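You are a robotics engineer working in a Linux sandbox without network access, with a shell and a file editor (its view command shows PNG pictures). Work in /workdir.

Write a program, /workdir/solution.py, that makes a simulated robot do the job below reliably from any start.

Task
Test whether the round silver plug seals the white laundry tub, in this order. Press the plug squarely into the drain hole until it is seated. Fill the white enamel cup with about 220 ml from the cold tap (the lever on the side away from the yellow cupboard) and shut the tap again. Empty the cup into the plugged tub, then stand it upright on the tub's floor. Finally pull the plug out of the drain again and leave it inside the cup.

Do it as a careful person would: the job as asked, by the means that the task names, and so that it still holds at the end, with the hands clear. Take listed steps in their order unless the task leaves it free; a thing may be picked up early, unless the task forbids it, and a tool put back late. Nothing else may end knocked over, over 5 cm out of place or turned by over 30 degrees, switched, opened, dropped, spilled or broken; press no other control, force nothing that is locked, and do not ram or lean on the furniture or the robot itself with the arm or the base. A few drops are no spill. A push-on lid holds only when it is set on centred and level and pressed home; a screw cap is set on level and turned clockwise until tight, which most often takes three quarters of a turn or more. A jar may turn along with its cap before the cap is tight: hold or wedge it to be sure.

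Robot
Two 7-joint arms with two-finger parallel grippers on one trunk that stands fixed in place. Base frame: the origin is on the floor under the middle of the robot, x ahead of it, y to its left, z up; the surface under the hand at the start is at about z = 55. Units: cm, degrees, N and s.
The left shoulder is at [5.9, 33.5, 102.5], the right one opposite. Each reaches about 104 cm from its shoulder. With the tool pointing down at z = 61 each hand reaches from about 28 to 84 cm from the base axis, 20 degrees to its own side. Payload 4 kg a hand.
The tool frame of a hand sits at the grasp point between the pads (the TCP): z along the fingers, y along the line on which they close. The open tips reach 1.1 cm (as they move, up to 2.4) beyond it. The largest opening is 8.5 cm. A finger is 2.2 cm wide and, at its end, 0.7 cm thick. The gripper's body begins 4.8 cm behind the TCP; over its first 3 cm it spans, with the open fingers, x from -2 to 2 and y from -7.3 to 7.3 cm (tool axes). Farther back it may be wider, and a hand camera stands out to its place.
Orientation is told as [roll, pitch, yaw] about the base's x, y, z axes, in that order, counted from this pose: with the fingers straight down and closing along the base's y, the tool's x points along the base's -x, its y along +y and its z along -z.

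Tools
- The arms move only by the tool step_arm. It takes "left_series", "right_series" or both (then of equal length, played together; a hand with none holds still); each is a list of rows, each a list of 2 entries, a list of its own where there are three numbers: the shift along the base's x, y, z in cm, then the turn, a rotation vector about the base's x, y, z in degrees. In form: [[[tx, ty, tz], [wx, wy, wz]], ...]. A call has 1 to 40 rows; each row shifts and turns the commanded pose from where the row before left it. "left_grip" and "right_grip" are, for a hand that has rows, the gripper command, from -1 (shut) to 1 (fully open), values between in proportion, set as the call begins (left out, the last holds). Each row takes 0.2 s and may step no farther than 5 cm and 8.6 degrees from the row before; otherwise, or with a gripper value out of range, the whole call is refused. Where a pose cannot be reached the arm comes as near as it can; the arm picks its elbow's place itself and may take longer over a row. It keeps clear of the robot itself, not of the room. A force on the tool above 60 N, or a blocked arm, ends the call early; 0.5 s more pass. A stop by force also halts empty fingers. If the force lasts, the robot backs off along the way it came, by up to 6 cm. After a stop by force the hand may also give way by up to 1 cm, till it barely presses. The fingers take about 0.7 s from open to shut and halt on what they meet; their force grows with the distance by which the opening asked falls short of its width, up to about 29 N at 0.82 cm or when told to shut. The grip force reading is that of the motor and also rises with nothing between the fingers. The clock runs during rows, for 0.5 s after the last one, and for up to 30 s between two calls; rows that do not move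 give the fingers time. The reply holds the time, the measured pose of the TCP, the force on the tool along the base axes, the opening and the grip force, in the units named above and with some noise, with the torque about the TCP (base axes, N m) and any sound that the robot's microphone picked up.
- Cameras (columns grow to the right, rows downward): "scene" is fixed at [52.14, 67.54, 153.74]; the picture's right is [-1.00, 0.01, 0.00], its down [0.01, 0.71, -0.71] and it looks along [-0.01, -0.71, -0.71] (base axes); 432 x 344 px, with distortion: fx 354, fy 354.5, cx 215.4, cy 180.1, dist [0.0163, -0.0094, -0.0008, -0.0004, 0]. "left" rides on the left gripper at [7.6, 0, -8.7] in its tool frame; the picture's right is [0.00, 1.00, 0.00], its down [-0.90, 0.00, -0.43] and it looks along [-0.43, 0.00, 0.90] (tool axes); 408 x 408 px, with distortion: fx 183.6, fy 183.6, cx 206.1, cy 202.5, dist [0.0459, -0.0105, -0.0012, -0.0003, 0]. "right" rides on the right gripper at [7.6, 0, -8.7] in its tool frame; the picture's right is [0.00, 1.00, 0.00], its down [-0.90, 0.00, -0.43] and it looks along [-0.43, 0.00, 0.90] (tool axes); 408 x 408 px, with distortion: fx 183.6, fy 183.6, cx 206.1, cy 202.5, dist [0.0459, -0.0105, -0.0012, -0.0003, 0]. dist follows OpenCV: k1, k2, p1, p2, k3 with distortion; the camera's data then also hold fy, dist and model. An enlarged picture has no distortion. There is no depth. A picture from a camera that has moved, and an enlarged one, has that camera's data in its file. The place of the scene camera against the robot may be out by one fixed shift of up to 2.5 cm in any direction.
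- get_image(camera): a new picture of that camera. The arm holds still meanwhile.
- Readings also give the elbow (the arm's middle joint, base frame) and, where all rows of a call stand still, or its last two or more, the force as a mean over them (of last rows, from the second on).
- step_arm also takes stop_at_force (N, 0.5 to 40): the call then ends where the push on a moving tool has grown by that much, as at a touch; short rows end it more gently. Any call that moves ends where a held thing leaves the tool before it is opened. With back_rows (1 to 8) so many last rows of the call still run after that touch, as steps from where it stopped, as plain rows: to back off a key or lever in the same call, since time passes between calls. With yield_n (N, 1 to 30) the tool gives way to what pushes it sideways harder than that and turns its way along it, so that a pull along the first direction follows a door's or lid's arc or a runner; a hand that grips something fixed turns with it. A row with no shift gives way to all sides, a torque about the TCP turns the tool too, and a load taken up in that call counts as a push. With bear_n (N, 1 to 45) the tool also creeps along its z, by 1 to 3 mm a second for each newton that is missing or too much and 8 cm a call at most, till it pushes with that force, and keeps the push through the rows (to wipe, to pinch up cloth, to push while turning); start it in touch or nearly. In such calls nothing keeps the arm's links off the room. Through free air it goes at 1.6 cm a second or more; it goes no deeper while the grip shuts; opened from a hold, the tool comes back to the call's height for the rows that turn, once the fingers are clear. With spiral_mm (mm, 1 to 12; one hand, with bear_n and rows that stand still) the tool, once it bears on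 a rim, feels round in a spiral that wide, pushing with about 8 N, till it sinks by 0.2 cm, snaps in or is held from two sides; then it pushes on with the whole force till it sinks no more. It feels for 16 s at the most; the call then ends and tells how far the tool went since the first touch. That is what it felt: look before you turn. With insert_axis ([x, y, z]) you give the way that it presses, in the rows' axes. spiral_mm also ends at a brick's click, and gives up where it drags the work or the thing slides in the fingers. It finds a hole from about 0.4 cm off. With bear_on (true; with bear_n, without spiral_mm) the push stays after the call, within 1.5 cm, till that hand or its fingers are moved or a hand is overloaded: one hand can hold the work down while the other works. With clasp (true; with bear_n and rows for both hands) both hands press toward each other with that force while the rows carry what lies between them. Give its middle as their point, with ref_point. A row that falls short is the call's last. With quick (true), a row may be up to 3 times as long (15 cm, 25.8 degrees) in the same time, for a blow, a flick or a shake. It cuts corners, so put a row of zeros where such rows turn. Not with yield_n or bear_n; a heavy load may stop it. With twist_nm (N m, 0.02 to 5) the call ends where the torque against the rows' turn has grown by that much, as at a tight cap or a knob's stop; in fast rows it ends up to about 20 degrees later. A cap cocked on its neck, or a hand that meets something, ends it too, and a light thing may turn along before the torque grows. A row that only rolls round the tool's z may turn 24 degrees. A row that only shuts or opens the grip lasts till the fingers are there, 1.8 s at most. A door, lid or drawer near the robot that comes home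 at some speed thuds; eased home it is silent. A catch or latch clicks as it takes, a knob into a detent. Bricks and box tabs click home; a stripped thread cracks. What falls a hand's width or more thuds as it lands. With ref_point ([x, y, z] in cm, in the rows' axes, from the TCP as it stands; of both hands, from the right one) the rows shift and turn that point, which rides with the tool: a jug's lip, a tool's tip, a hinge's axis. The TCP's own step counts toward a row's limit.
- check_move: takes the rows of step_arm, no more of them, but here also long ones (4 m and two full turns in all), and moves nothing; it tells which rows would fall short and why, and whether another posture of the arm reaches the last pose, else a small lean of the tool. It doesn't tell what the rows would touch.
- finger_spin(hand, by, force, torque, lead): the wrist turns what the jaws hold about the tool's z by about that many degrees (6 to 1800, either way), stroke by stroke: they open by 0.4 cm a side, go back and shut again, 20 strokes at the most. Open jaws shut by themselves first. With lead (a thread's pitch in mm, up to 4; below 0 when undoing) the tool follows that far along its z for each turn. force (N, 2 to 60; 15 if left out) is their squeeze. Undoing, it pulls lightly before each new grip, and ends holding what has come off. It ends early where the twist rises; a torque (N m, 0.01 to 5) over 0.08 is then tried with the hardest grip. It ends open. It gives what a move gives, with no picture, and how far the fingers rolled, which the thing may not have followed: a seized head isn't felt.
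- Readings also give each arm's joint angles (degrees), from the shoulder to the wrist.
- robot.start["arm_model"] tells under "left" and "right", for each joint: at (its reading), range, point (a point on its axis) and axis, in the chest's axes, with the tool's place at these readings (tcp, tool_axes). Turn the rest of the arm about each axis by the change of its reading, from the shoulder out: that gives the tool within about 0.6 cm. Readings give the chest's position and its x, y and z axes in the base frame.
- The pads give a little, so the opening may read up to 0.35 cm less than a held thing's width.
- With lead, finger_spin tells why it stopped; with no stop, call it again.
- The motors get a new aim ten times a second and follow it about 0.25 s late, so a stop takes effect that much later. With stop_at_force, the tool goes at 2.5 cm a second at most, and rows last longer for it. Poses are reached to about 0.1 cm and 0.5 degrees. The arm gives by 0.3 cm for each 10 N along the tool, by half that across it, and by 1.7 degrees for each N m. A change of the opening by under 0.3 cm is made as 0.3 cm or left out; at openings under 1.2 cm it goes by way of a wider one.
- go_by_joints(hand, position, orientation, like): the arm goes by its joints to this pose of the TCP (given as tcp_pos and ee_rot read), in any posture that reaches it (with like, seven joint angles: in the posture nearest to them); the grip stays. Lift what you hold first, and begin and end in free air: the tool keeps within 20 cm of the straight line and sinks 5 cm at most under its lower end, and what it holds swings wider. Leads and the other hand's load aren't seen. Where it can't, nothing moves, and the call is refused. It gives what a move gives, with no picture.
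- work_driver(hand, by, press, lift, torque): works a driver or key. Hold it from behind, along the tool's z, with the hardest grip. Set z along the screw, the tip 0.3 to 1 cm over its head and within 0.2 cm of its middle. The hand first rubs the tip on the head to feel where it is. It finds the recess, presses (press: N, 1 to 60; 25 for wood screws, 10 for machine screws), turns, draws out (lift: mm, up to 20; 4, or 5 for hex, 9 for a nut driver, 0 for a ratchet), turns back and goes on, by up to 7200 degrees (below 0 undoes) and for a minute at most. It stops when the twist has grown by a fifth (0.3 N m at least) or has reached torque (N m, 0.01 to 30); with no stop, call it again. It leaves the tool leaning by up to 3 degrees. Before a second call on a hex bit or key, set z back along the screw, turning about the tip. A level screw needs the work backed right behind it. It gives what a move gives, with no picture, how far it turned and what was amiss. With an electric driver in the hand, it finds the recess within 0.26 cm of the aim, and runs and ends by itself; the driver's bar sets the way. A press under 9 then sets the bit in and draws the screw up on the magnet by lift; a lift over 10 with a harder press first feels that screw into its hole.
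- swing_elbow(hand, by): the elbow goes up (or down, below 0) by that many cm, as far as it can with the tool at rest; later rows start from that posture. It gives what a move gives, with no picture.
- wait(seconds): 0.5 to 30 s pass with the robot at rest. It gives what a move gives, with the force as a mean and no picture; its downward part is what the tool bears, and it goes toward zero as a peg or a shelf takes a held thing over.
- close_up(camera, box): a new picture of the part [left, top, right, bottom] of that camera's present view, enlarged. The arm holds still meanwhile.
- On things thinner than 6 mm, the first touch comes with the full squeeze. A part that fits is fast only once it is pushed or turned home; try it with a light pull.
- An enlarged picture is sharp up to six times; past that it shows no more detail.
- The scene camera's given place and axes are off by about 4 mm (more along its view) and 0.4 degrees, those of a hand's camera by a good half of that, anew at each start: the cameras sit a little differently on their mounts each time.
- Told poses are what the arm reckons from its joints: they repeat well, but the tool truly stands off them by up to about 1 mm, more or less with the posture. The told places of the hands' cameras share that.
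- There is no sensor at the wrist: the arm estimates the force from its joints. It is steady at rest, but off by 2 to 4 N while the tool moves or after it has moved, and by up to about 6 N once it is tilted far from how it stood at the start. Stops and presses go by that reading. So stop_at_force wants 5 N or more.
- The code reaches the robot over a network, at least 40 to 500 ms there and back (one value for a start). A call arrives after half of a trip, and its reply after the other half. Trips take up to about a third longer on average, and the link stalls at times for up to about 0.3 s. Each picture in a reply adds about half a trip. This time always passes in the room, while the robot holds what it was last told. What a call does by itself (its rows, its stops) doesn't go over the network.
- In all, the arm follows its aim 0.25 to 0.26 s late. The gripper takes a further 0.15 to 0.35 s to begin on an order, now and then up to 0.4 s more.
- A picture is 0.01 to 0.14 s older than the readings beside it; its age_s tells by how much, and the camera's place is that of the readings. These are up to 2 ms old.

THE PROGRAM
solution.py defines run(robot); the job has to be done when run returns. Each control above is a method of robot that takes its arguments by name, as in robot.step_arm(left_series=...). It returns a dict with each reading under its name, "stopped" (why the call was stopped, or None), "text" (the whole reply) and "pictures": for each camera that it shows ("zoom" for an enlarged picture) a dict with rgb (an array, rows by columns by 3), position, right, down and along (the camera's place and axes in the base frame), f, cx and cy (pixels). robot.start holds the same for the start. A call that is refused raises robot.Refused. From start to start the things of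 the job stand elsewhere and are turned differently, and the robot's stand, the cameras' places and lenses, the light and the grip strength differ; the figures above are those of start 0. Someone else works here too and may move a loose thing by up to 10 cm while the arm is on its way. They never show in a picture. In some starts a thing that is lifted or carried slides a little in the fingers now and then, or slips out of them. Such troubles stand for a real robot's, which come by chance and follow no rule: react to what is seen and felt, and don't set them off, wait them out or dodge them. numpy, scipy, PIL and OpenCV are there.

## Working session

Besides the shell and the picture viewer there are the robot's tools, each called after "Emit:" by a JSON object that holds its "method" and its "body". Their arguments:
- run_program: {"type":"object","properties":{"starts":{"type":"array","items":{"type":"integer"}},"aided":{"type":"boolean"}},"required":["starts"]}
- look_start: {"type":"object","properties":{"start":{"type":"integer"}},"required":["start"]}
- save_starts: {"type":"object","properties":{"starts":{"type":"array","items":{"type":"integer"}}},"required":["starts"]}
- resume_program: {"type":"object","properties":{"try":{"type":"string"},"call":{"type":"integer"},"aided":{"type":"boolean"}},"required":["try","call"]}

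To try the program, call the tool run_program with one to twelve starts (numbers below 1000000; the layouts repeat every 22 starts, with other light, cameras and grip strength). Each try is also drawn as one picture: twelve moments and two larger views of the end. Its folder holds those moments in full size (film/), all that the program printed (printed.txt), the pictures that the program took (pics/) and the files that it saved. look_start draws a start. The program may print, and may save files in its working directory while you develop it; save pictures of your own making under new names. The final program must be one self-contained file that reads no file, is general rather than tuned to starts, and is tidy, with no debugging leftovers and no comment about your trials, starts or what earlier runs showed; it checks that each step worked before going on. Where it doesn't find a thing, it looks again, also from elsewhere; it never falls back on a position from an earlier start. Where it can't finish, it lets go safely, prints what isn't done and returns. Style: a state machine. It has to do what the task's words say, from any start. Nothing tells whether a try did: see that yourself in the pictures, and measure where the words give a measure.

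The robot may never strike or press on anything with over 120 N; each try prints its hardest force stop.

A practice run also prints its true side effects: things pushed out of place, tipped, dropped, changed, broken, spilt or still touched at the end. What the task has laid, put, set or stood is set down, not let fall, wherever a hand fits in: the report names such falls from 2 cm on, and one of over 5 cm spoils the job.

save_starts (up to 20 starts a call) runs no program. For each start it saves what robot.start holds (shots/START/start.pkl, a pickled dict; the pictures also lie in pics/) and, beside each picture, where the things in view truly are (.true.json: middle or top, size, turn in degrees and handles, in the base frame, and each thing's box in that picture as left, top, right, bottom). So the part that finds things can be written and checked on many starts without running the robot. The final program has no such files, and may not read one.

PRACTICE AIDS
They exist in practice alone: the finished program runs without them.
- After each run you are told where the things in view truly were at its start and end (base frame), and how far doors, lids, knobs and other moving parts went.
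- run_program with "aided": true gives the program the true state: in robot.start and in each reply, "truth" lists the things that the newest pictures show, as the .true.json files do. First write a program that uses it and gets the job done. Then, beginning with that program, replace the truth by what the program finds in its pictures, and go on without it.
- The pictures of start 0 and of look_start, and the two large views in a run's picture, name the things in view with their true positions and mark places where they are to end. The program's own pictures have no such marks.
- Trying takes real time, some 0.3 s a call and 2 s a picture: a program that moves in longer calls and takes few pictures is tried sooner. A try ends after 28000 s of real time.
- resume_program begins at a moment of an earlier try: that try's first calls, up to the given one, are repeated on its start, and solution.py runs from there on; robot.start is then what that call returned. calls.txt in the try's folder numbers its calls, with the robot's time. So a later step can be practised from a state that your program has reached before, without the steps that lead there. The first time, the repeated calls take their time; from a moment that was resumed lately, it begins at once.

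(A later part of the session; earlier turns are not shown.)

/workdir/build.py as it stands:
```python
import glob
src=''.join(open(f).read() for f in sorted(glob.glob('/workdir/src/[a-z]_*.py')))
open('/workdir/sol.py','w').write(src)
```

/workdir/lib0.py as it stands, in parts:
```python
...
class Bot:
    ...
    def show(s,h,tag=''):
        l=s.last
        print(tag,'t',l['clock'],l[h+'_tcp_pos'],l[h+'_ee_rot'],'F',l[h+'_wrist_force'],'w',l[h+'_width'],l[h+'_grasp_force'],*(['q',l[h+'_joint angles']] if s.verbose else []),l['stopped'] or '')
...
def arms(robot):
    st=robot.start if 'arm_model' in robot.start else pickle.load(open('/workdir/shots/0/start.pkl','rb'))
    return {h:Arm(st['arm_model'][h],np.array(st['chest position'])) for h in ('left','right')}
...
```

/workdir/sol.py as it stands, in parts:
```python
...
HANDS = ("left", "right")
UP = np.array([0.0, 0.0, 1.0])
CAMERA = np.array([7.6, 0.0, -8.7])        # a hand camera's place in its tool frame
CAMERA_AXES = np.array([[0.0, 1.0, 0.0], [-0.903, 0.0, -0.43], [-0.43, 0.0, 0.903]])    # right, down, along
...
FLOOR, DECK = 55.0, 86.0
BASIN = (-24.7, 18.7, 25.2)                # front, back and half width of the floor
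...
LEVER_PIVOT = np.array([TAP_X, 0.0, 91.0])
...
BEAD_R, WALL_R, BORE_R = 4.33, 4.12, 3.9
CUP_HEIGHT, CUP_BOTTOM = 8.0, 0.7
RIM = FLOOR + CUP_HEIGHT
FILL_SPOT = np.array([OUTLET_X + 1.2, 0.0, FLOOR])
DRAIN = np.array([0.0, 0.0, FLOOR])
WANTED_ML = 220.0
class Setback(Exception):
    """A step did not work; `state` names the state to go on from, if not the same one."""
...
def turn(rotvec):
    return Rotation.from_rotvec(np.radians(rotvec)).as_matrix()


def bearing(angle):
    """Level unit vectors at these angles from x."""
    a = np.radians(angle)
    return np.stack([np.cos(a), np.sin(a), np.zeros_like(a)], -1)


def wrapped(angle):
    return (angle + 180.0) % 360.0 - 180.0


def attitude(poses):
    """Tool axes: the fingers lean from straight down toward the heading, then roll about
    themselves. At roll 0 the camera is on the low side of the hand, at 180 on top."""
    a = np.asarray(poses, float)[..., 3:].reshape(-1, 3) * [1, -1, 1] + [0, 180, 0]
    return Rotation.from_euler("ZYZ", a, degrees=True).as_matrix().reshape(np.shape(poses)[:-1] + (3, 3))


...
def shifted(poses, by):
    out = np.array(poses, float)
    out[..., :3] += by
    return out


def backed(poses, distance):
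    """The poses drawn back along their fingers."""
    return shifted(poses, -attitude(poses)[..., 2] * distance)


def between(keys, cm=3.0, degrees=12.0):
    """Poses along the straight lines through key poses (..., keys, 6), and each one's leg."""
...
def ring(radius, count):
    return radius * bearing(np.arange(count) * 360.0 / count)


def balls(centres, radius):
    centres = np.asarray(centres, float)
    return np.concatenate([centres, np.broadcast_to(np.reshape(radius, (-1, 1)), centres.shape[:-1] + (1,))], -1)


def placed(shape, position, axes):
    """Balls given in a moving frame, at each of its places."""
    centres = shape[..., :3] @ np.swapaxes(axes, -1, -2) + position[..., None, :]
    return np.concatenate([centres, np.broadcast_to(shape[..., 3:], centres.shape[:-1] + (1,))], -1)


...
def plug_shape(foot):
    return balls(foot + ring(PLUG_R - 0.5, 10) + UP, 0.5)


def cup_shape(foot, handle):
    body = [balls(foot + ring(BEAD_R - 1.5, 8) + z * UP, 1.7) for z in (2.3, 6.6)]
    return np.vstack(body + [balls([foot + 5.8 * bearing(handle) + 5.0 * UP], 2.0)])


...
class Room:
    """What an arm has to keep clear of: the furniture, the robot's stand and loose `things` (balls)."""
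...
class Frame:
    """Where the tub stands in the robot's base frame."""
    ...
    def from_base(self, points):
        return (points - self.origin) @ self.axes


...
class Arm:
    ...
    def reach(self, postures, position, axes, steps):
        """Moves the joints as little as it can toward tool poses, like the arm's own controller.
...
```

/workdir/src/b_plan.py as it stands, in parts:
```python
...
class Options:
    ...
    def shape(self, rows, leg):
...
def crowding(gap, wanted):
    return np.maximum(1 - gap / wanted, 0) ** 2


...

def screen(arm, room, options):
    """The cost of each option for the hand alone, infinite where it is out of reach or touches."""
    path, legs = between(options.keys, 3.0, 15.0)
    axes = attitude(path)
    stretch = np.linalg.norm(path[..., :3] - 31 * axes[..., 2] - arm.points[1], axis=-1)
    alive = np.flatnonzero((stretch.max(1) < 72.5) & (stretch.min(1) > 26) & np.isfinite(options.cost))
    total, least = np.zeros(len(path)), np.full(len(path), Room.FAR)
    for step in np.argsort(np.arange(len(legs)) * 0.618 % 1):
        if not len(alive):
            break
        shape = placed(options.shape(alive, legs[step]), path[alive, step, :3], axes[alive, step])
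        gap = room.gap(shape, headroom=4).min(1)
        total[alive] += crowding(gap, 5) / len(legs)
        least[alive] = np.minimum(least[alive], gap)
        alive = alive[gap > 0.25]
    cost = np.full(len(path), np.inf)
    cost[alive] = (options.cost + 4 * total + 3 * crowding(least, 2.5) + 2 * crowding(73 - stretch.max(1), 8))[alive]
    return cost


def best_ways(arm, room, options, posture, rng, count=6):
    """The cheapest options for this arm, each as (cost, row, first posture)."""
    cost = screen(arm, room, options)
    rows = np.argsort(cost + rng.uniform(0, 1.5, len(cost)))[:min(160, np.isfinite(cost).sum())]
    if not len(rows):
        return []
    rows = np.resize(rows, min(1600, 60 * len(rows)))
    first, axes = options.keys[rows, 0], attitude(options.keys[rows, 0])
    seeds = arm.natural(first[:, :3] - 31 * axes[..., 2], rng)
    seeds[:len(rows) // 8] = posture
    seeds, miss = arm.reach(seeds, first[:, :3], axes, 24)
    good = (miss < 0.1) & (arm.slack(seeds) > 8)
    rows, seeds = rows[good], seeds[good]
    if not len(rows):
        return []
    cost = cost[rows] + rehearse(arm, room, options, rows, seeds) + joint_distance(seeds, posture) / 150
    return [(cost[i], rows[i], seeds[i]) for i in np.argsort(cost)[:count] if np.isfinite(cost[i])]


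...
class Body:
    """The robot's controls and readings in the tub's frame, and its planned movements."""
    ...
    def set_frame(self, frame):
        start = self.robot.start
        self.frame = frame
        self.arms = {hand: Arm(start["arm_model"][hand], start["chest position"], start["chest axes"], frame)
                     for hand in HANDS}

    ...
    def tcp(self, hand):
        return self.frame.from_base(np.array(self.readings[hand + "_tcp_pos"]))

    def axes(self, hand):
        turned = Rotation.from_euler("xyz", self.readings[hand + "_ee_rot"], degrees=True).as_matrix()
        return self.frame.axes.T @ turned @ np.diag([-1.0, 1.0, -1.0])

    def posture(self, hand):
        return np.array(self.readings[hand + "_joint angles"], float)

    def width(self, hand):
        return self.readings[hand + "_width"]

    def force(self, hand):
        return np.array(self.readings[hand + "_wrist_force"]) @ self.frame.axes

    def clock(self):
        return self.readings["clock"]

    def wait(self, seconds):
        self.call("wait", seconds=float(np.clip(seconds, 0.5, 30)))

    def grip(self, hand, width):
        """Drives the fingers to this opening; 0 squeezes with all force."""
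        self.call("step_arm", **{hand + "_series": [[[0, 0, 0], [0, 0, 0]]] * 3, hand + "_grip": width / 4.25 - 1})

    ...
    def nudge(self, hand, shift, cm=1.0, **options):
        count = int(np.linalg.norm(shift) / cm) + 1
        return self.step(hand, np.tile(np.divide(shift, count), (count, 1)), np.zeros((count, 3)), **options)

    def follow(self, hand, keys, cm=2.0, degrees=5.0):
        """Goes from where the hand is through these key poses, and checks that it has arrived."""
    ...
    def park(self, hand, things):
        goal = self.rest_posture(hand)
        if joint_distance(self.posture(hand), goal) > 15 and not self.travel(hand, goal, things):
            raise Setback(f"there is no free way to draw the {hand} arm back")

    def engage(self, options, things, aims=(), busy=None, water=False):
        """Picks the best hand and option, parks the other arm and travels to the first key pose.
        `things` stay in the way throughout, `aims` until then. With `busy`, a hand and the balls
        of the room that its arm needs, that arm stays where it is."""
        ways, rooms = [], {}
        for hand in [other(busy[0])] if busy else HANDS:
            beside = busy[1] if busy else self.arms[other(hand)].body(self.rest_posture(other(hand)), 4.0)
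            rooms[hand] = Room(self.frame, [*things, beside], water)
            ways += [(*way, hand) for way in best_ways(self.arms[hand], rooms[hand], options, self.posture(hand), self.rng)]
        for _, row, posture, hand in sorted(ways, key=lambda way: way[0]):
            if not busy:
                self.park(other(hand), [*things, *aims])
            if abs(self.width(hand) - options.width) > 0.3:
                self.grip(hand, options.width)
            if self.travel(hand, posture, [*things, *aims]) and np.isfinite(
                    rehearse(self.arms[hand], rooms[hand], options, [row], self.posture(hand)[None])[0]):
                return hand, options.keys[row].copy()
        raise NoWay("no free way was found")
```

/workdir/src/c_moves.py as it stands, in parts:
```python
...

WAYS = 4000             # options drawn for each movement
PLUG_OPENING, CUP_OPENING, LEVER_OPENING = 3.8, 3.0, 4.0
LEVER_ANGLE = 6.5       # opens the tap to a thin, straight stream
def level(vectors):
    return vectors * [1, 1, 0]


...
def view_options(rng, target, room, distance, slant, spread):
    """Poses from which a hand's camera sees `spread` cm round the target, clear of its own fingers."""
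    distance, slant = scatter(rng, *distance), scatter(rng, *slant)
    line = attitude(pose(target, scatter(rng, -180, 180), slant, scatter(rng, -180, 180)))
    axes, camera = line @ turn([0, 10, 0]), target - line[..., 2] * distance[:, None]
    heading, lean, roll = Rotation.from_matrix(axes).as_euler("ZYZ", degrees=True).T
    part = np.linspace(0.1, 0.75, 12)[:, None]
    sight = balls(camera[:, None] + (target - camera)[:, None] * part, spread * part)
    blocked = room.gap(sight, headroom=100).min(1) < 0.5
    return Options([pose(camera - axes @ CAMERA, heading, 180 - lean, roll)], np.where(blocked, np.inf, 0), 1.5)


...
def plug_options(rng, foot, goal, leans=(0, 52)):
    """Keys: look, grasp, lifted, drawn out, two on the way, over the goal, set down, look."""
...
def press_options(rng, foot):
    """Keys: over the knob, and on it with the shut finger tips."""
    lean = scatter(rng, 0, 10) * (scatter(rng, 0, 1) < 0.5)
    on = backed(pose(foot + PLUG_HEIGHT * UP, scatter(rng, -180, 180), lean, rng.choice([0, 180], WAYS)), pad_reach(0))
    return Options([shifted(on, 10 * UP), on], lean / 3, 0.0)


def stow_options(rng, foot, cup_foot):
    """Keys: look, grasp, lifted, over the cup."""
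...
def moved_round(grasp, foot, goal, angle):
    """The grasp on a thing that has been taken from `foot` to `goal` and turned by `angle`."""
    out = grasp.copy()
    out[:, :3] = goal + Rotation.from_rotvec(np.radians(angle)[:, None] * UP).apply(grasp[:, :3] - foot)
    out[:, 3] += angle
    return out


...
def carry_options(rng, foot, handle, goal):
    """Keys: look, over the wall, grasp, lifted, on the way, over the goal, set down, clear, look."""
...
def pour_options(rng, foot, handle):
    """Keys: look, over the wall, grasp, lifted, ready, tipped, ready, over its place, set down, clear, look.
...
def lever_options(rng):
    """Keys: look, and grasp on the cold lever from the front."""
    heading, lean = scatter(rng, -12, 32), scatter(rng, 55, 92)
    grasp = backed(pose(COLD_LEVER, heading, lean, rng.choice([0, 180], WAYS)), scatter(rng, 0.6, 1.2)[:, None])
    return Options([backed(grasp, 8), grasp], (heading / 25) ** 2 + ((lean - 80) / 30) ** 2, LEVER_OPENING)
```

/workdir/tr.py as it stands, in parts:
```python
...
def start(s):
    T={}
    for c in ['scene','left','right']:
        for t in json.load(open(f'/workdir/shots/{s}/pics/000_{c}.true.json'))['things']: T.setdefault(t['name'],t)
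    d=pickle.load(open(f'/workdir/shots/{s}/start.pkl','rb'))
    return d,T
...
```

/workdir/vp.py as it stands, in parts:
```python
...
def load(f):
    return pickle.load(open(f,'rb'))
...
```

View /workdir/v/o.png

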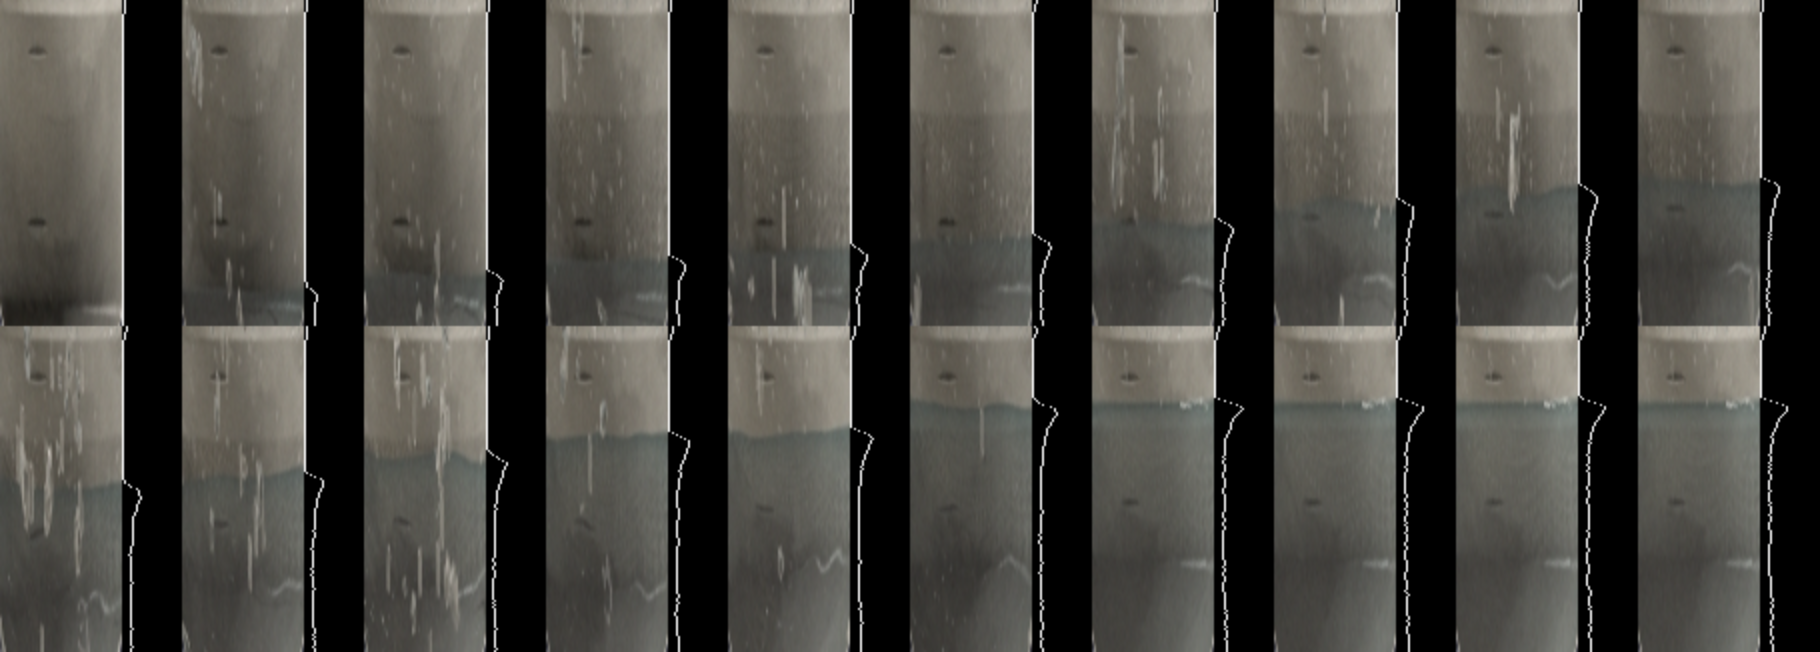

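```bash
cd /workdir/src; python3 - <<'E'
s=open('b_plan.py').read()
a=s.index("def screen(arm"); b=s.index("def best_ways")
s=s[:a]+'''def screen(arm, room, options):
    """The cost of options for the hand alone; infinite where it is out of reach, touches or
    was not tried because there are enough."""
    wrists = options.keys[..., :3] - 31 * attitude(options.keys)[..., 2]
    stretch = np.linalg.norm(wrists - arm.points[1], axis=-1)
    guess = options.cost + 2 * crowding(73 - stretch.max(1), 8)
    waiting = np.flatnonzero((stretch.max(1) < 72.5) & (stretch.min(1) > 26) & np.isfinite(guess))
    waiting = waiting[np.argsort(guess[waiting] + 3 * (waiting * 0.618 % 1))]
    cost = np.full(len(guess), np.inf)
    for first in range(0, len(waiting), 500):
        rows = waiting[first:first + 500]
        path, legs = between(options.keys[rows], 3.0, 15.0)
        alive, total, least = np.arange(len(rows)), np.zeros(len(rows)), np.full(len(rows), Room.FAR)
        for step in np.argsort(np.arange(len(legs)) * 0.618 % 1):
            at = path[alive, step]
            gap = room.gap(placed(options.shape(rows[alive], legs[step]), at[:, :3], attitude(at)), headroom=4).min(1)
            total[alive] += crowding(gap, 5) / len(legs)
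            least[alive] = np.minimum(least[alive], gap)
            alive = alive[gap > 0.25]
            if not len(alive):
                break
        cost[rows[alive]] = (guess[rows] + 4 * total + 3 * crowding(least, 2.5))[alive]
        if np.isfinite(cost).sum() > 300:
            break
    return cost


'''+s[b:]
s=s.replace('''        ways, rooms = [], {}
''','''        ways, rooms = [], {}
        if options.load is not None:
            options.load[:, 3] -= np.maximum(0.5 - Room(self.frame, things).gap(options.load, headroom=4), 0)
''')
s=s.replace('''    def wait(self, seconds):''','''    def picture(self, hand, points):
        """A picture from a hand's camera, enlarged so that these points just fit in."""
        lens = self.robot.start["pictures"][hand]
        size = len(lens["rgb"])
        seen = (points - self.tcp(hand) - self.axes(hand) @ CAMERA) @ self.axes(hand) @ CAMERA_AXES.T
        pixels = np.clip(lens["f"] * seen[:, :2] / np.maximum(seen[:, 2:], 1) + [lens["cx"], lens["cy"]], 0, size)
        half = np.clip(np.ptp(pixels, axis=0).max() / 2 + 3, size / 12, size / 2)
        middle = np.clip((pixels.min(0) + pixels.max(0)) / 2, half, size - half)
        box = [int(edge) for edge in (*(middle - half), *(middle + half))]
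        return Picture(self.call("close_up", camera=hand, box=box)["pictures"]["zoom"], self.frame)

    def wait(self, seconds):''')
open('b_plan.py','w').write(s)
s=open('c_moves.py').read()
s=s.replace("WAYS = 4000 ","WAYS = 12000").replace("turn([0, 10, 0])","turn([0, 7, 0])")
open('c_moves.py','w').write(s)
E
cat > d_see.py <<'E'


# ---------------------------------------------------------------- seeing

class Picture:
    """A picture with its camera placed in a frame."""

    def __init__(self, data, frame):
        self.data, self.rgb = data, data["rgb"].astype(np.float32)
        self.position = frame.from_base(np.array(data["position"], float))
        self.axes = np.array([data["right"], data["down"], data["along"]], float) @ frame.axes

    def pixels(self, points):
        seen = (points - self.position) @ self.axes.T
        depth = np.maximum(seen[..., 2], 1e-3)
        x, y = np.clip(seen[..., 0] / depth, -1.8, 1.8), np.clip(seen[..., 1] / depth, -1.8, 1.8)
        k1, k2, p1, p2, k3 = self.data.get("dist", (0, 0, 0, 0, 0))
        square = x * x + y * y
        scale = 1 + square * (k1 + square * (k2 + square * k3))
        x, y = (x * scale + 2 * p1 * x * y + p2 * (square + 2 * x * x),
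                y * scale + p1 * (square + 2 * y * y) + 2 * p2 * x * y)
        return np.stack([self.data["f"] * x + self.data["cx"], self.data.get("fy", self.data["f"]) * y + self.data["cy"]], -1)

    def sample(self, image, points, outside=0.0):
        """Values of a one-channel image of this picture where these points show."""
        pixels = self.pixels(points)
        return ndimage.map_coordinates(image, [pixels[..., 1], pixels[..., 0]], order=1, cval=outside)


def water_volume(picture, foot):
    """The ml in the upright cup, from the height of the water's blue-green edge on the far inner wall."""
    far = np.degrees(np.arctan2(*(foot - picture.position)[1::-1]))
    heights = np.arange(-0.3, CUP_HEIGHT - CUP_BOTTOM - 0.5, 0.05)
    wall = foot + BORE_R * bearing(far + np.arange(-50, 51, 2.0)) + (CUP_BOTTOM + heights)[:, None, None] * UP
    red, green, blue = np.moveaxis(picture.rgb + 3, -1, 0)
    tint = np.median(picture.sample(np.log((green + blue) / (2 * red)), wall), 1)
    step = np.convolve(tint, np.r_[-np.ones(6), 0, np.ones(6)] / 6, "valid")
    if step.max() < 0.03:
        return 0.0
    return max(0.0, np.pi * BORE_R ** 2 * heights[6 + step.argmax()])
E
cat > e_job.py <<'E'


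# ---------------------------------------------------------------- the job

def apart(a, b):
    return float(np.linalg.norm(level(a - b)))


def around(foot, radius, height):
    return np.vstack([foot + ring(radius, 12), foot + ring(radius, 12) + height * UP])


class Job:
    """The state machine: each state is a method that does one step, checks it and names the next."""

    def __init__(self, robot):
        self.body = Body(robot)
        self.rng = self.body.rng
        self.plug = self.cup = None     # where their feet stand, while that is known
        self.handle = 0.0               # which way the cup's handle points
        self.trail = None               # a hand that holds something, and its key poses since the grasp

    # ---- looking

    def plug_balls(self):
        return [] if self.plug is None else [plug_shape(self.plug), balls([self.plug + 1.7 * UP], 1.2)]

    def cup_balls(self):
        return [] if self.cup is None else [cup_shape(self.cup, self.handle)]

    def things(self):
        return self.plug_balls() + self.cup_balls()

    def take_view(self, target, distance, slant, spread):
        options = view_options(self.rng, target, Room(self.body.frame), distance, slant, spread)
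        return self.body.engage(options, self.things())[0]

    # ---- handling

    def carry(self, hand, keys, **pace):
        for key in np.atleast_2d(keys):
            self.body.follow(hand, [self.trail[1][-1], key], **pace)
            self.trail[1].append(key)

    def take(self, hand, grasp, widths, what):
        self.body.grip(hand, 0)
        self.trail = hand, [grasp]
        if not widths[0] < self.body.width(hand) < widths[1]:
            raise Setback(f"the fingers missed the {what}")

    def set_down(self, hand, down, opening):
        """Lowers what the hand holds until it stands, and lets go."""
        self.carry(hand, shifted(down, 1.5 * UP), cm=1.0)
        stopped = self.body.nudge(hand, -2.5 * UP, cm=0.3, stop_at_force=6)
        self.body.grip(hand, opening)
        self.trail = None
        self.body.nudge(hand, 1.5 * UP)
        if not stopped:
            raise Setback("nothing was felt on setting down")

    def plug_aim(self, hand, keys):
        """Looks at the plug from the first key and shifts the grasp to where it is."""
        believed, self.plug = self.plug, self.see_plug(hand, self.plug)
        if self.plug is None or apart(self.plug, believed) > 1.5:
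            raise Setback("the plug is not where it was")
        return self.plug - believed

    def cup_aim(self, hand):
        believed, handle = self.cup, self.handle
        self.see_cup(hand, believed)
        if self.cup is None or apart(self.cup, believed) > 1.5 or abs(wrapped(self.handle - handle)) > 25:
            raise Setback("the cup is not where it was")
        return self.cup - believed

    def move_plug(self, goal, leans=(0, 52)):
        body = self.body
        hand, keys = body.engage(plug_options(self.rng, self.plug, goal, leans), self.cup_balls(), self.plug_balls())
        keys[1:4, :3] += self.plug_aim(hand, keys)
        body.follow(hand, [backed(keys[1], 5), keys[1]], cm=1.2)
        self.take(hand, keys[1], (1.5, 2.5), "plug")
        held, self.plug = (self.plug - body.tcp(hand)) @ body.axes(hand), None
        self.carry(hand, keys[2:4], cm=0.7)
        self.carry(hand, keys[4:7])
        keys[7:, :3] += level(goal - self.see_held_plug(hand, held))
        self.carry(hand, shifted(keys[7], 3 * UP))
        self.set_down(hand, keys[7], PLUG_OPENING)
        body.follow(hand, keys[8])
        self.plug = self.see_plug(hand, goal)

    def move_cup(self, goal):
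        body = self.body
        hand, keys = body.engage(carry_options(self.rng, self.cup, self.handle, goal), self.plug_balls(), self.cup_balls())
        keys[1:4, :3] += self.cup_aim(hand)
        body.follow(hand, keys[1:3], cm=1.0)
        self.take(hand, keys[2], (0.45, 1.7), "cup's wall")
        self.cup = None
        self.carry(hand, keys[3:6], cm=1.2)
        self.set_down(hand, keys[6], CUP_OPENING)
        body.follow(hand, keys[7:])
        self.handle += keys[6, 3] - keys[2, 3]
        self.see_cup(hand, goal)

    # ---- the states

    def survey(self):
        self.find_tub()
        return "place_plug"

    def place_plug(self):
        self.locate()
        if apart(self.plug, DRAIN) < 0.5:
            return "press_plug"
        if min(apart(self.cup, DRAIN) - 8.3, apart(self.cup + 7.5 * bearing(self.handle), DRAIN) - 4.5) < 0:
            self.move_cup(FILL_SPOT)
        else:
            self.move_plug(DRAIN)
        return "place_plug"

    def press_plug(self):
        body = self.body
        self.locate()
        hand, keys = body.engage(press_options(self.rng, self.plug), self.cup_balls(), self.plug_balls())
        keys[1, :3] += self.plug_aim(hand, keys)
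        body.follow(hand, shifted(keys[1], 1.2 * UP))
        touched = body.nudge(hand, -2.2 * UP, cm=0.3, stop_at_force=6)
        if not touched or abs(body.tcp(hand)[2] - keys[1, 2]) > 0.6:
            raise Setback("the knob of the plug was not felt at its height", "place_plug")
        body.step(hand, np.zeros((15, 3)), np.zeros((15, 3)), bear_n=35, insert_axis=[0, 0, -1])
        pressed = body.force(hand)[2]
        body.nudge(hand, 3 * UP)
        body.follow(hand, keys[0])
        self.plug = self.see_plug(hand, DRAIN)
        if pressed < 28 or self.plug is None or apart(self.plug, DRAIN) > 0.7:
            raise Setback("the plug is not seated", "place_plug")
        return "place_cup"

    def place_cup(self):
        self.locate()
        if apart(self.cup, FILL_SPOT - [0.3, 0, 0]) < 1.2:
            return "fill_cup"
        self.move_cup(FILL_SPOT)
        return "place_cup"

    def fill_cup(self):
        body = self.body
        self.locate()
        hand, keys = body.engage(lever_options(self.rng), self.things(), water=True)
        arm = body.arms[hand]
        gripping = arm.reach(body.posture(hand)[None], keys[1, :3], attitude(keys[1]), 10)[0]
        needed = np.vstack([arm.body(posture, LEVER_OPENING) for posture in (body.posture(hand), gripping)])
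        options = view_options(self.rng, self.cup + CUP_HEIGHT * UP, Room(body.frame, [needed]), (22, 45), (30, 44), 4.5)
        watcher = body.engage(options, self.things(), busy=(hand, needed), water=True)[0]
        self.see_cup(watcher, self.cup)
        if self.cup is None or apart(self.cup, FILL_SPOT - [0.3, 0, 0]) > 1.8:
            raise Setback("the cup is not under the spout", "place_cup")
        body.follow(hand, keys[1], cm=1.0)
        body.grip(hand, 0)
        try:
            if not 1.0 < body.width(hand) < 2.0:
                raise Setback("the fingers missed the cold lever")
            self.draw_water(hand, watcher)
        finally:
            body.grip(hand, LEVER_OPENING)
            body.follow(hand, keys[0], cm=1.0)
        return "empty_cup"

    def swing_lever(self, hand, angle, **options):
        """Turns the gripped lever about its pivot, toward the front where the angle is positive."""
        count = int(abs(angle) / 2.5) + 1
        rotvec = np.array([0, -angle / count, 0])
        path = [turn(rotvec * k) @ (self.body.tcp(hand) - LEVER_PIVOT) for k in range(count + 1)]
        return self.body.step(hand, np.diff(path, axis=0), np.tile(rotvec, (count, 1)), **options)

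    def gauge(self, watcher):
        return water_volume(self.body.picture(watcher, around(self.cup, 5.5, CUP_HEIGHT)), self.cup)

    def draw_water(self, hand, watcher):
        body = self.body
        opened, volume = LEVER_ANGLE, self.gauge(watcher)
        self.swing_lever(hand, opened)
        try:
            since, pause = body.clock(), 5.0
            while volume < WANTED_ML - 8:
                body.wait(pause)
                before, volume = volume, self.gauge(watcher)
                rate, since = (volume - before) / (body.clock() - since), body.clock()
                print(f"lever {opened:.1f} volume {volume:.0f} rate {rate:.1f}")
                change = 0.7 if rate < 1.5 else -0.7 if rate > 5 else 0
                if opened + change > 13:
                    raise Setback("no water arrives in the cup")
                if change:
                    opened += change
                    self.swing_lever(hand, change)
                pause = np.clip((WANTED_ML - volume) / max(rate, 3) * 0.6 - 1, 0.5, 8)
        finally:
            self.swing_lever(hand, -opened)
            self.swing_lever(hand, -10, stop_at_force=14)
        print("final", self.gauge(watcher))
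        body.wait(4)
        print("final", self.gauge(watcher))

    def empty_cup(self):
        body = self.body
        self.locate()
        hand, keys = body.engage(pour_options(self.rng, self.cup, self.handle), self.plug_balls(), self.cup_balls())
        keys[1:4, :3] += self.cup_aim(hand)
        body.follow(hand, keys[1:3], cm=1.0)
        self.take(hand, keys[2], (0.45, 1.7), "cup's wall")
        stand = moved_round(self.cup[None].repeat(2, 1), keys[2, :3], keys[8, :3], keys[8:9, 3] - keys[2, 3])[0, :3] if 0 else \
            keys[8, :3] + turn((keys[8, 3] - keys[2, 3]) * UP) @ (self.cup - keys[2, :3])
        self.cup = None
        self.carry(hand, keys[3:5], cm=1.0, degrees=4.0)
        self.carry(hand, keys[5], degrees=3.0)
        body.wait(3)
        self.tipped(hand)
        self.carry(hand, keys[6:8])
        self.set_down(hand, keys[8], CUP_OPENING)
        body.follow(hand, keys[9:])
        self.handle += keys[8, 3] - keys[2, 3]
        self.see_cup(hand, stand)
        return "stow_plug"

    def stow_plug(self):
        body = self.body
        self.locate()
        hand, keys = body.engage(stow_options(self.rng, self.plug, self.cup), self.cup_balls(), self.plug_balls())
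        keys[1:3, :3] += self.plug_aim(hand, keys)
        body.follow(hand, [backed(keys[1], 5), keys[1]], cm=1.2)
        self.take(hand, keys[1], (1.5, 2.5), "plug")
        held, self.plug = (self.plug - body.tcp(hand)) @ body.axes(hand), None
        self.carry(hand, keys[2:4], cm=1.2)
        foot = self.see_held_plug(hand, held)
        self.see_cup(hand, self.cup)
        self.carry(hand, shifted(keys[3], level(self.cup - foot)))
        body.nudge(hand, (FLOOR + CUP_BOTTOM - foot[2]) * UP, cm=0.4, stop_at_force=6)
        print("drop", (body.tcp(hand) + body.axes(hand) @ held)[2] - FLOOR - CUP_BOTTOM)
        body.grip(hand, 3.0)
        self.trail = None
        body.nudge(hand, 12 * UP)
        self.see_cup(hand, self.cup)
        return "clear_hands"

    def clear_hands(self):
        for hand in HANDS:
            self.body.park(hand, self.things())
        return "done"

    def recover(self):
        body = self.body
        if self.trail:
            hand, keys = self.trail
            if body.width(hand) > 0.4:
                body.follow(hand, keys[::-1], cm=1.2)
            body.grip(hand, 3.5)
            self.trail = None
            body.nudge(hand, 6 * UP)


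def run(robot):
    job, state, setbacks = Job(robot), "survey", 0
    while state != "done":
        try:
            print("STATE", state, job.body.clock())
            state = getattr(job, state)()
        except Setback as setback:
            print(f"{state}: {setback}")
            setbacks += 1
            job.recover()
            if setbacks > 5:
                return
            state = setback.state or state
E
cd /workdir; cat > dev.py <<'E'
import sys,pickle,time; sys.path.insert(0,'/workdir')
import numpy as np, re
import sol
from sol import *
np.set_printoptions(precision=2,suppress=True,linewidth=200)
N=[0]; TRUTH={}; T0=time.time()
def note(reply):
    for t in reply.get('truth',[]): TRUTH[t['name']]=dict(t,n=N[0])
_call=Body.call
def call(self,control,**a):
    r=_call(self,control,**a); N[0]+=1; note(r)
    if control not in('close_up','get_image'):
        e=[l for l in r['text'].split('\n') if not re.match(r'(left|right)_[a-z_ ]+: |chest|clock|(left|right) joints allow|.* times; it has',l)]
        h=a.get('hand') or ('left' if 'left_series' in a else 'right' if 'right_series' in a else None)
        if h and control=='step_arm': print('   #%d t%.0f %s'%(N[0],r['clock'],h[0]),self.tcp(h),'F',self.force(h).round(1),'w',self.width(h),{k:v for k,v in a.items() if 'series' not in k and 'grip' not in k} or '',r['stopped'] or '',e or '')
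        elif e or r['stopped']: print('   #%d'%N[0],control,r['stopped'],e)
    return r
Body.call=call
_engage=Body.engage
def engage(self,options,*a,**k):
    t=time.process_time(); hand,keys=_engage(self,options,*a,**k)
    print('  engage',hand,'#%d cpu %.1f'%(N[0],time.process_time()-t),'key',keys[min(1,len(keys)-1)],'q',self.posture(hand).round()); return hand,keys
Body.engage=engage
def true_plug(fr):
    t=TRUTH['plug']; p=fr.from_base(np.array(t['centre'])); p[2]=t['foot_top_z'][0]; return p
def true_cup(fr):
    t=TRUTH['mixing cup']; hd=t['yaw']-fr.angle; p=fr.from_base(np.array(t['centre']))-1.6*bearing(hd); p[2]=t['foot_top_z'][0]; return p,hd
def keep(job,kind,pic,hand,**k):
    b=job.body
    pickle.dump(dict(kind=kind,data=pic.data,frame=(b.frame.origin[0],b.frame.origin[1],b.frame.angle),truth=dict(TRUTH),n=N[0],hand=hand,tcp=b.tcp(hand),axes=b.axes(hand),width=b.width(hand),**k),open('%03d_%s.pkl'%(N[0],kind),'wb'))
E
cat > solution.py <<'E'
import sys; sys.path.insert(0,'/workdir')
from dev import *
def find_tub(self):
    note(self.body.robot.start); h=TRUTH['laundry tub plug hole']; self.body.set_frame(Frame(h['top'][0],h['top'][1],h['yaw']+90))
def locate(self):
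    b=self.body
    if self.cup is None:
        hand=self.take_view(np.array([-3,0,FLOOR]),(45,58),(0,14),12)
        keep(self,'floor',b.picture(hand,np.array([[x,y,z] for x in BASIN[:2] for y in(-25,25) for z in(FLOOR,RIM)])),hand)
        self.cup,self.handle=true_cup(b.frame); self.cup[2]=FLOOR
    if self.plug is None:
        hand=self.take_view(np.array([27,15,DECK]),(28,42),(10,35),10)
        keep(self,'deck',b.picture(hand,np.array([[x,y,DECK] for x in (19,34) for y in(-2,30)])),hand)
        self.plug=true_plug(b.frame)
    print('  located plug',self.plug,'cup',self.cup,self.handle)
def see_plug(self,hand,guess):
    keep(self,'plug',self.body.picture(hand,around(guess,6.5,2.7)),hand,guess=guess); p=true_plug(self.body.frame); print('  plug',p,TRUTH['plug']['tilt'],TRUTH['plug']['n']); return p
def see_held_plug(self,hand,held):
    b=self.body; guess=b.tcp(hand)+b.axes(hand)@held
    keep(self,'held',b.picture(hand,around(guess,6,2.7)),hand,guess=guess); p=true_plug(b.frame); print('  held',p,guess,TRUTH['plug']['tilt']); return p
def see_cup(self,hand,guess):
    keep(self,'cup',self.body.picture(hand,around(guess+4*UP,8.5,4)),hand,guess=guess); self.cup,self.handle=true_cup(self.body.frame); self.cup[2]=FLOOR; print('  cup',self.cup,self.handle,TRUTH['mixing cup']['tilt'],'guess',guess)
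def tipped(self,hand):
    b=self.body
    keep(self,'tipped',b.picture(hand,around(b.tcp(hand)-9*UP,12,18)),hand); print('  tipped',TRUTH['mixing cup'])
def gauge(self,watcher):
    p=self.body.picture(watcher,around(self.cup,5.5,CUP_HEIGHT)); keep(self,'water',p,watcher,guess=self.cup,clock=self.body.clock()); return water_volume(p,self.cup)
for f in (find_tub,locate,see_plug,see_held_plug,see_cup,tipped,gauge): setattr(Job,f.__name__,f)
E
python3 build.py; python3 -c "import solution"
```

```text
(no output)
```

Emit:
{"method": "run_program", "body": {"starts": [1], "aided": true}}

```text
start 1: the program ran to its end; ended at 345 s after 148 calls; force stops 0; side effects: none; picture: runs/017_start1/film.png
truly, at the start (base frame, cm): plug middle [69.1, 25.5, 87.3], turned -122.0 degrees; laundry tub plug hole top [64.6, -6.2, 55.0], turned -45.0 degrees; mixing cup middle [76.8, -11.7, 59.0], turned 117.0 degrees; laundry tub middle [66.8, -3.9, 43.0], turned -45.0 degrees; laundry tub inside top [62.4, -8.3, 55.0], turned -45.0 degrees
truly, at the end (base frame, cm): plug middle [67.5, -20.7, 56.7], turned -120.0 degrees; laundry tub plug hole top [64.6, -6.2, 55.0], turned -45.0 degrees; mixing cup middle [68.4, -19.3, 59.0], turned 53.0 degrees; laundry tub middle [66.8, -3.9, 43.0], turned -45.0 degrees; laundry tub inside top [62.4, -8.3, 55.0], turned -45.0 degrees
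truly, parts that move: tap spout turns from 0 (shut) to 60 (open) degrees: 0 at the start, 0 to 0 on the way, 0 at the end; cold tap turns from 0 (shut) to 85 (open) degrees: -0 at the start, -0 to 8.2 on the way, 0.7 at the end; hot tap turns from 0 (shut) to 85 (open) degrees: 0 at the start, 0 to 0 on the way, 0 at the end
.9, -26.6, 73.9], 'size': [11.8, 8.6, 8.0], 'yaw': -127.0, 'tilt': 113, 'foot_top_z': [67.5, 80.2], 'handles': [[66.6, -30.5, 74.3]], 'n': 118}
   #119 t288 r [ -5.47 -14.55  72.52] F [-1.6 -1.1 -3.4] w 0.88   
   #120 t290 r [ -5.48 -14.62  72.51] F [ 0.5 -2.2 -0.4] w 0.88   
   #121 t292 r [-11.84 -11.51  67.12] F [-0.6 -1.1 -2.5] w 0.88   
   #122 t293 r [-11.87 -11.61  64.32] F [-0.8 -1.8 -1.3] w 0.88   
   #123 t295 r [-11.7  -11.67  63.44] F [-1.2 -0.2 -0.3] w 0.88 {'stop_at_force': 6} stopped in row 6 (right hand): the force on the tool changed by as much as was asked; the commanded pose now lies on the row's line, as far along as the tool got ["stopped in row 6 (right hand): the force on the tool changed by as much as was asked; the commanded pose now lies on the row's line, as far along as the tool got"]
   #124 t297 r [-11.84 -11.68  63.45] F [-0.9  0.1  0.3] w 3.04   
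   #125 t298 r [-11.87 -11.65  64.93] F [-0.4 -0.3 -1.8] w 3.04   
   #126 t299 r [-11.81  -9.23  71.98] F [-0.1  0.7 -2.1] w 3.04   
  cup [ -8.16 -12.15  55.  ] 7.0 0 guess [ -8.17 -12.26  55.  ]
STATE stow_plug 299.2
  located plug [-0.14 -0.   55.  ] cup [ -8.16 -12.15  55.  ] 7.0
   #128 t302 r [-11.82  -9.26  71.95] F [ 0.1  0.6 -2. ] w 3.85   
  engage right #130 cpu 1.0 key [-0.17 -0.   59.1   9.47  0.76  0.  ] q [   6.   75.  -49.   59. -126.  -65.    3.]
  plug [-0.14 -0.   55.  ] 0 131
   #132 t313 r [-0.18  0.02 59.05] F [ 0.4 -1.4  1. ] w 3.85   
   #133 t315 r [-0.18 -0.   59.08] F [ 0.2 -1.3  1.1] w 2.08   
   #134 t317 r [-0.18 -0.04 68.67] F [ 0.4 -1.7 -0.8] w 2.08   
   #135 t321 r [ -8.2  -12.11  68.6 ] F [-1.3 -0.7 -2.1] w 2.08   
  held [ -8.06 -12.02  64.5 ] [ -8.14 -12.11  64.52] 0
  cup [ -8.16 -12.15  55.  ] 7.0 0 guess [ -8.16 -12.15  55.  ]
   #138 t322 r [ -8.29 -12.25  68.56] F [-1.8 -0.2 -2.1] w 2.08   
   #139 t327 r [ -8.29 -12.29  60.96] F [-1.3 -0.5  0.8] w 2.08 {'stop_at_force': 6} stopped in row 21 (right hand): the force on the tool changed by as much as was asked; the commanded pose now lies on the row's line, as far along as the tool got ["stopped in row 21 (right hand): the force on the tool changed by as much as was asked; the commanded pose now lies on the row's line, as far along as the tool got"]
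drop 1.1802208506724015
   #140 t328 r [ -8.26 -12.29  61.05] F [-1.6 -1.5  2.3] w 3.04   
   #141 t332 r [ -8.33 -12.3   72.94] F [-1.1 -0.1  0. ] w 3.04   
  cup [ -8.16 -12.17  55.  ] 8.0 0 guess [ -8.16 -12.15  55.  ]
STATE clear_hands 331.5
```

```bash
cd /workdir; head -c 9000 runs/017_start1/printed.txt | cut -c1-170
```

```text
STATE survey 0.0
STATE place_plug 0.0
   #3 t9 r [-29.01   5.72 115.15] F [-0.1 -0.3  0.1] w 1.51   
  engage right #5 cpu 0.6 key [-11.36  -4.38  98.77  22.13  11.48 118.72] q [-10.  37. -39.  74.  16.  68. 102.]
  engage right #7 cpu 0.3 key [  6.12  11.71 109.69   3.58  38.43 131.77] q [  7.  31. -41.  75.  18.  43.  51.]
  located plug [25.6  19.23 86.  ] cup [  4.24 -14.04  55.  ] 72.0
   #12 t29 l [  0.76  61.11 112.4 ] F [-2.5 -0.9  0.3] w 3.85   
  engage left #14 cpu 4.2 key [ 25.33  19.55  89.75 -49.95  15.03 180.  ] q [  0.  32. -12.  74.   9.  60.  -8.]
  plug [25.6  19.23 86.  ] 0 15
   #16 t35 l [25.35 19.62 89.74] F [-0.4 -1.1 -0.4] w 3.85   
   #17 t37 l [25.34 19.62 89.77] F [-0.2 -1.3 -0.2] w 2.08   
   #18 t38 l [25.38 19.61 90.65] F [-0.9 -1.3 -0.7] w 2.08   
   #19 t41 l [21.93 23.57 92.23] F [-1.1 -1.4 -1.5] w 2.08   
   #20 t43 l [ 8.34 11.97 92.02] F [-0.3 -1.   0.9] w 2.08   
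   #21 t46 l [ 4.11  9.62 72.63] F [-1.4  0.3  0.5] w 2.08   
   #22 t49 l [-0.21  0.37 64.86] F [-1.6 -0.7  0. ] w 2.08   
  held [ 0.14 -0.   61.  ] [ 0.06 -0.01 61.09] 0
   #24 t50 l [-0.47  0.23 61.73] F [-0.4 -0.1  0. ] w 2.08   
   #25 t52 l [-0.47  0.36 60.15] F [-0.7 -0.6  0.1] w 2.08   
   #26 t55 l [-0.45  0.33 58.8 ] F [ 0.9 -1.5  1.6] w 2.03 {'stop_at_force': 6} stopped in row 8 (left hand): the force on the tool changed by as much as was asked; the c
   #27 t56 l [-0.45  0.33 58.8 ] F [ 1.1 -1.9  1.5] w 3.85   
   #28 t57 l [-0.45  0.37 60.22] F [-0.1 -1.8 -1.1] w 3.8   
   #29 t59 l [-2.39  2.4  69.45] F [-1.6 -1.1  1. ] w 3.8   
  plug [-0.14 -0.   55.  ] 0 30
STATE place_plug 59.0
  located plug [-0.14 -0.   55.  ] cup [  4.24 -14.04  55.  ] 72.0
STATE press_plug 59.0
  located plug [-0.14 -0.   55.  ] cup [  4.24 -14.04  55.  ] 72.0
   #35 t69 r [-53.59   7.43 112.56] F [-0.7 -1.4  0.4] w 0.0   
  engage right #39 cpu 1.0 key [ -0.14  -0.    60.09 -77.74   0.     0.  ] q [ 22.  67.  -6.  58.   7.  55. 119.]
  plug [-0.14 -0.   55.  ] 0 40
   #41 t78 r [-0.12  0.01 61.35] F [-0.9 -0.5  1.4] w 0.0   
   #42 t80 r [-0.16  0.01 60.15] F [ 0.3 -0.3  1.9] w 0.0 {'stop_at_force': 6} stopped in row 7 (right hand): the force on the tool changed by as much as was asked; the c
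   #43 t83 r [-0.13  0.01 60.14] F [-15.2   5.   34.6] w 0.0 {'bear_n': 35, 'insert_axis': [0, 0, -1]}  
   #44 t85 r [-0.14 -0.   61.2 ] F [ 0.5 -1.6 -0.3] w 0.0   
   #45 t86 r [-0.18  0.03 70.08] F [-0.1 -0.8 -1.2] w 0.0   
  plug [-0.14 -0.   55.  ] 0 46
STATE place_cup 86.2
  located plug [-0.14 -0.   55.  ] cup [  4.24 -14.04  55.  ] 72.0
   #47 t91 r [-0.13  0.01 70.1 ] F [-0.1 -0.6 -0.9] w 2.99   
  engage right #49 cpu 2.5 key [  0.63 -15.18  67.19 -66.74  21.19 180.  ] q [ 25.  64.  11.  66.   8.  35. -48.]
  cup [  4.24 -14.04  55.  ] 72.0 0 guess [  4.24 -14.04  55.  ]
   #51 t104 r [  0.54 -15.2   62.65] F [0.4 0.1 0.1] w 2.99   
   #52 t106 r [  0.78 -15.17  62.83] F [0.8 0.2 2.3] w 0.83   
   #53 t107 r [  0.42 -15.15  65.57] F [ 0.6 -0.8 -1.7] w 0.81   
   #54 t108 r [  1.19 -13.49  65.85] F [-0.2 -1.2 -1.5] w 0.81   
   #55 t111 r [ 5.83 -0.36 65.78] F [-1.  -0.1 -4.6] w 0.81   
   #56 t113 r [ 5.96 -0.33 64.2 ] F [-0.5 -1.2 -1. ] w 0.81   
   #57 t115 r [ 6.04 -0.33 63.13] F [-0.1 -1.2 -0.1] w 0.81 {'stop_at_force': 6} stopped in row 7 (right hand): the force on the tool changed by as much as was asked; the
   #58 t116 r [ 5.94 -0.34 63.11] F [ 0.8 -1.6  0. ] w 2.99   
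   #59 t117 r [ 5.9  -0.25 64.64] F [-0.3 -0.7 -0.8] w 2.99   
   #60 t119 r [ 5.67  1.03 72.36] F [-0.5 -1.1 -1.1] w 2.99   
  cup [ 9.34  0.12 55.  ] 64.0 0 guess [ 9.4  0.  55. ]
STATE place_cup 118.9
  located plug [-0.14 -0.   55.  ] cup [ 9.34  0.12 55.  ] 64.0
STATE fill_cup 118.9
  located plug [-0.14 -0.   55.  ] cup [ 9.34  0.12 55.  ] 64.0
   #62 t121 r [ 5.68  1.05 72.39] F [-0.2 -1.2 -0.8] w 4.0   
  engage right #66 cpu 0.9 key [ 26.09  -7.42  97.61  11.08  84.68 180.  ] q [ 15.  63.  17.  69.  56. -64. -49.]
   #67 t133 l [  0.81  61.1  112.42] F [-1.7 -0.1 -0.6] w 1.51   
  engage left #69 cpu 0.2 key [ 10.04  18.13  91.04 -99.79  33.52  76.02] q [ -8.  32. -21. 104. -31.  26. -32.]
  cup [ 9.34  0.12 55.  ] 64.0 0 guess [ 9.34  0.12 55.  ]
   #71 t141 r [26.06 -7.33 97.52] F [ 0.7 -0.4  0.8] w 4.0   
   #72 t142 r [26.05 -7.35 97.54] F [ 1.7 -1.4  1.5] w 1.48   
   #74 t144 r [25.41 -7.35 97.38] F [4.5 0.2 1.8] w 1.48   
lever 6.5 volume 0 rate 0.0
   #77 t150 r [25.36 -7.35 97.38] F [ 4.9 -0.1  1.5] w 1.48   
lever 7.2 volume 0 rate 0.0
   #80 t160 r [25.25 -7.39 97.35] F [ 3.7 -0.2  1.2] w 1.48   
lever 7.9 volume 22 rate 2.3
lever 7.9 volume 53 rate 3.6
lever 7.9 volume 88 rate 4.1
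lever 7.9 volume 119 rate 3.6
lever 7.9 volume 153 rate 3.8
lever 7.9 volume 189 rate 4.1
lever 7.9 volume 205 rate 3.9
lever 7.9 volume 213 rate 3.8
   #97 t219 r [25.82 -7.35 97.56] F [-6.4  0.2  1.5] w 1.48   
   #98 t221 r [26.19 -7.34 97.69] F [-1.7 -0.1  2.7] w 1.4 {'stop_at_force': 14} stopped in row 5 (right hand): the force on the tool changed by as much as was asked; the
final 222.19385281411846
final 222.19385281411846
   #102 t227 r [26.27 -7.4  97.68] F [ 0.6 -1.7  1. ] w 3.95   
   #103 t230 r [18.24 -8.93 98.33] F [ 0.6 -1.9  0.4] w 3.95   
STATE empty_cup 229.6
  located plug [-0.14 -0.   55.  ] cup [ 9.34  0.12 55.  ] 64.0
   #106 t240 r [18.26 -8.91 98.3 ] F [ 0.6 -1.8 -0.1] w 2.96   
  engage right #109 cpu 4.4 key [  7.02  -2.81  67.24 -28.9   36.11   0.  ] q [  21.   60.  -11.   91.  -65.  -15. -118.]
  cup [ 9.34  0.12 55.  ] 64.0 0 guess [ 9.34  0.12 55.  ]
   #111 t252 r [ 6.97 -2.96 62.75] F [-0.9 -1.1  0.5] w 2.96   
   #112 t254 r [ 6.99 -2.8  62.76] F [-2.3  0.   1.4] w 1.04   
   #113 t255 r [ 6.98 -2.91 67.22] F [-0.5 -3.5 -6.4] w 0.88   
   #114 t260 r [ -5.44 -14.52  72.45] F [-1.3 -0.4 -4.7] w 0.88   
   #115 t268 r [ -5.4  -14.47  72.55] F [-2.3 -1.3 -3.5] w 0.88   
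   #116 t276 r [ -5.4  -14.46  72.47] F [-0.7 -0.8 -3.3] w 0.88   
  tipped {'name': 'mixing cup', 'centre': [70.9, -26.6, 73.9], 'size': [11.8, 8.6, 8.0], 'yaw': -127.0, 'tilt': 113, 'foot_top_z': [67.5, 80.2], 'handles': [[66.6, -30.5,
   #119 t288 r [ -5.47 -14.55  72.52] F [-1.6 -1.1 -3.4] w 0.88   
   #120 t290 r [ -5.48 -14.62  72.51] F [ 0.5 -2.2 -0.4] w 0.88   
   #121 t292 r [-11.84 -11.51  67.12] F [-0.6 -1.1 -2.5] w 0.88   
   #122 t293 r [-11.87 -11.61  64.32] F [-0.8 -1.8 -1.3] w 0.88   
   #123 t295 r [-11.7  -11.67  63.44] F [-1.2 -0.2 -0.3] w 0.88 {'stop_at_force': 6} stopped in row 6 (right hand): the force on the tool changed by as much as was asked;
   #124 t297 r [-11.84 -11.68  63.45] F [-0.9  0.1  0.3] w 3.04   
   #125 t298 r [-11.87 -11.65  64.93] F [-0.4 -0.3 -1.8] w 3.04   
   #126 t299 r [-11.81  -9.23  71.98] F [-0.1  0.7 -2.1] w 3.04   
  cup [ -8.16 -12.15  55.  ] 7.0 0 guess [ -8.17 -12.26  55.  ]
STATE stow_plug 299.2
  located plug [-0.14 -0.   55.  ] cup [ -8.16 -12.15  55.  ] 7.0
   #128 t302 r [-11.82  -9.26  71.95] F [ 0.1  0.6 -2. ] w 3.85   
  engage right #130 cpu 1.0 key [-0.17 -0.   59.1   9.47  0.76  0.  ] q [   6.   75.  -49.   59. -126.  -65.    3.]
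  plug [-0.14 -0.   55.  ] 0 131
   #132 t313 r [-0.18  0.02 59.05] F [ 0.4 -1.4  1. ] w 3.85   
   #133 t315 r [-0.18 -0.   59.08] F [ 0.2 -1.3  1.1] w 2.08   
   #134 t317 r [-0.18 -0.04 68.67] F [ 0.4 -1.7 -0.8] w 2.08   
   #135 t321 r [ -8.2  -12.11  68.6 ] F [-1.3 -0.7 -2.1] w 2.08   
  held [ -8.06 -12.02  64.5 ] [ -8.14 -12.11  64.52] 0
  cup [ -8.16 -12.15  55.  ] 7.0 0 guess [ -8.16 -12.15  55.  ]
   #138 t322 r [ -8.29 -12.25  68.56] F [-1.8 -0.2 -2.1] w 2.08   
   #139 t327 r [ -8.29 -12.29  60.96] F [-1.3 -0.5  0.8] w 2.08 {'stop_at_force': 6} stopped in row 21 (right hand): the force on the tool changed by as much as was asked
```

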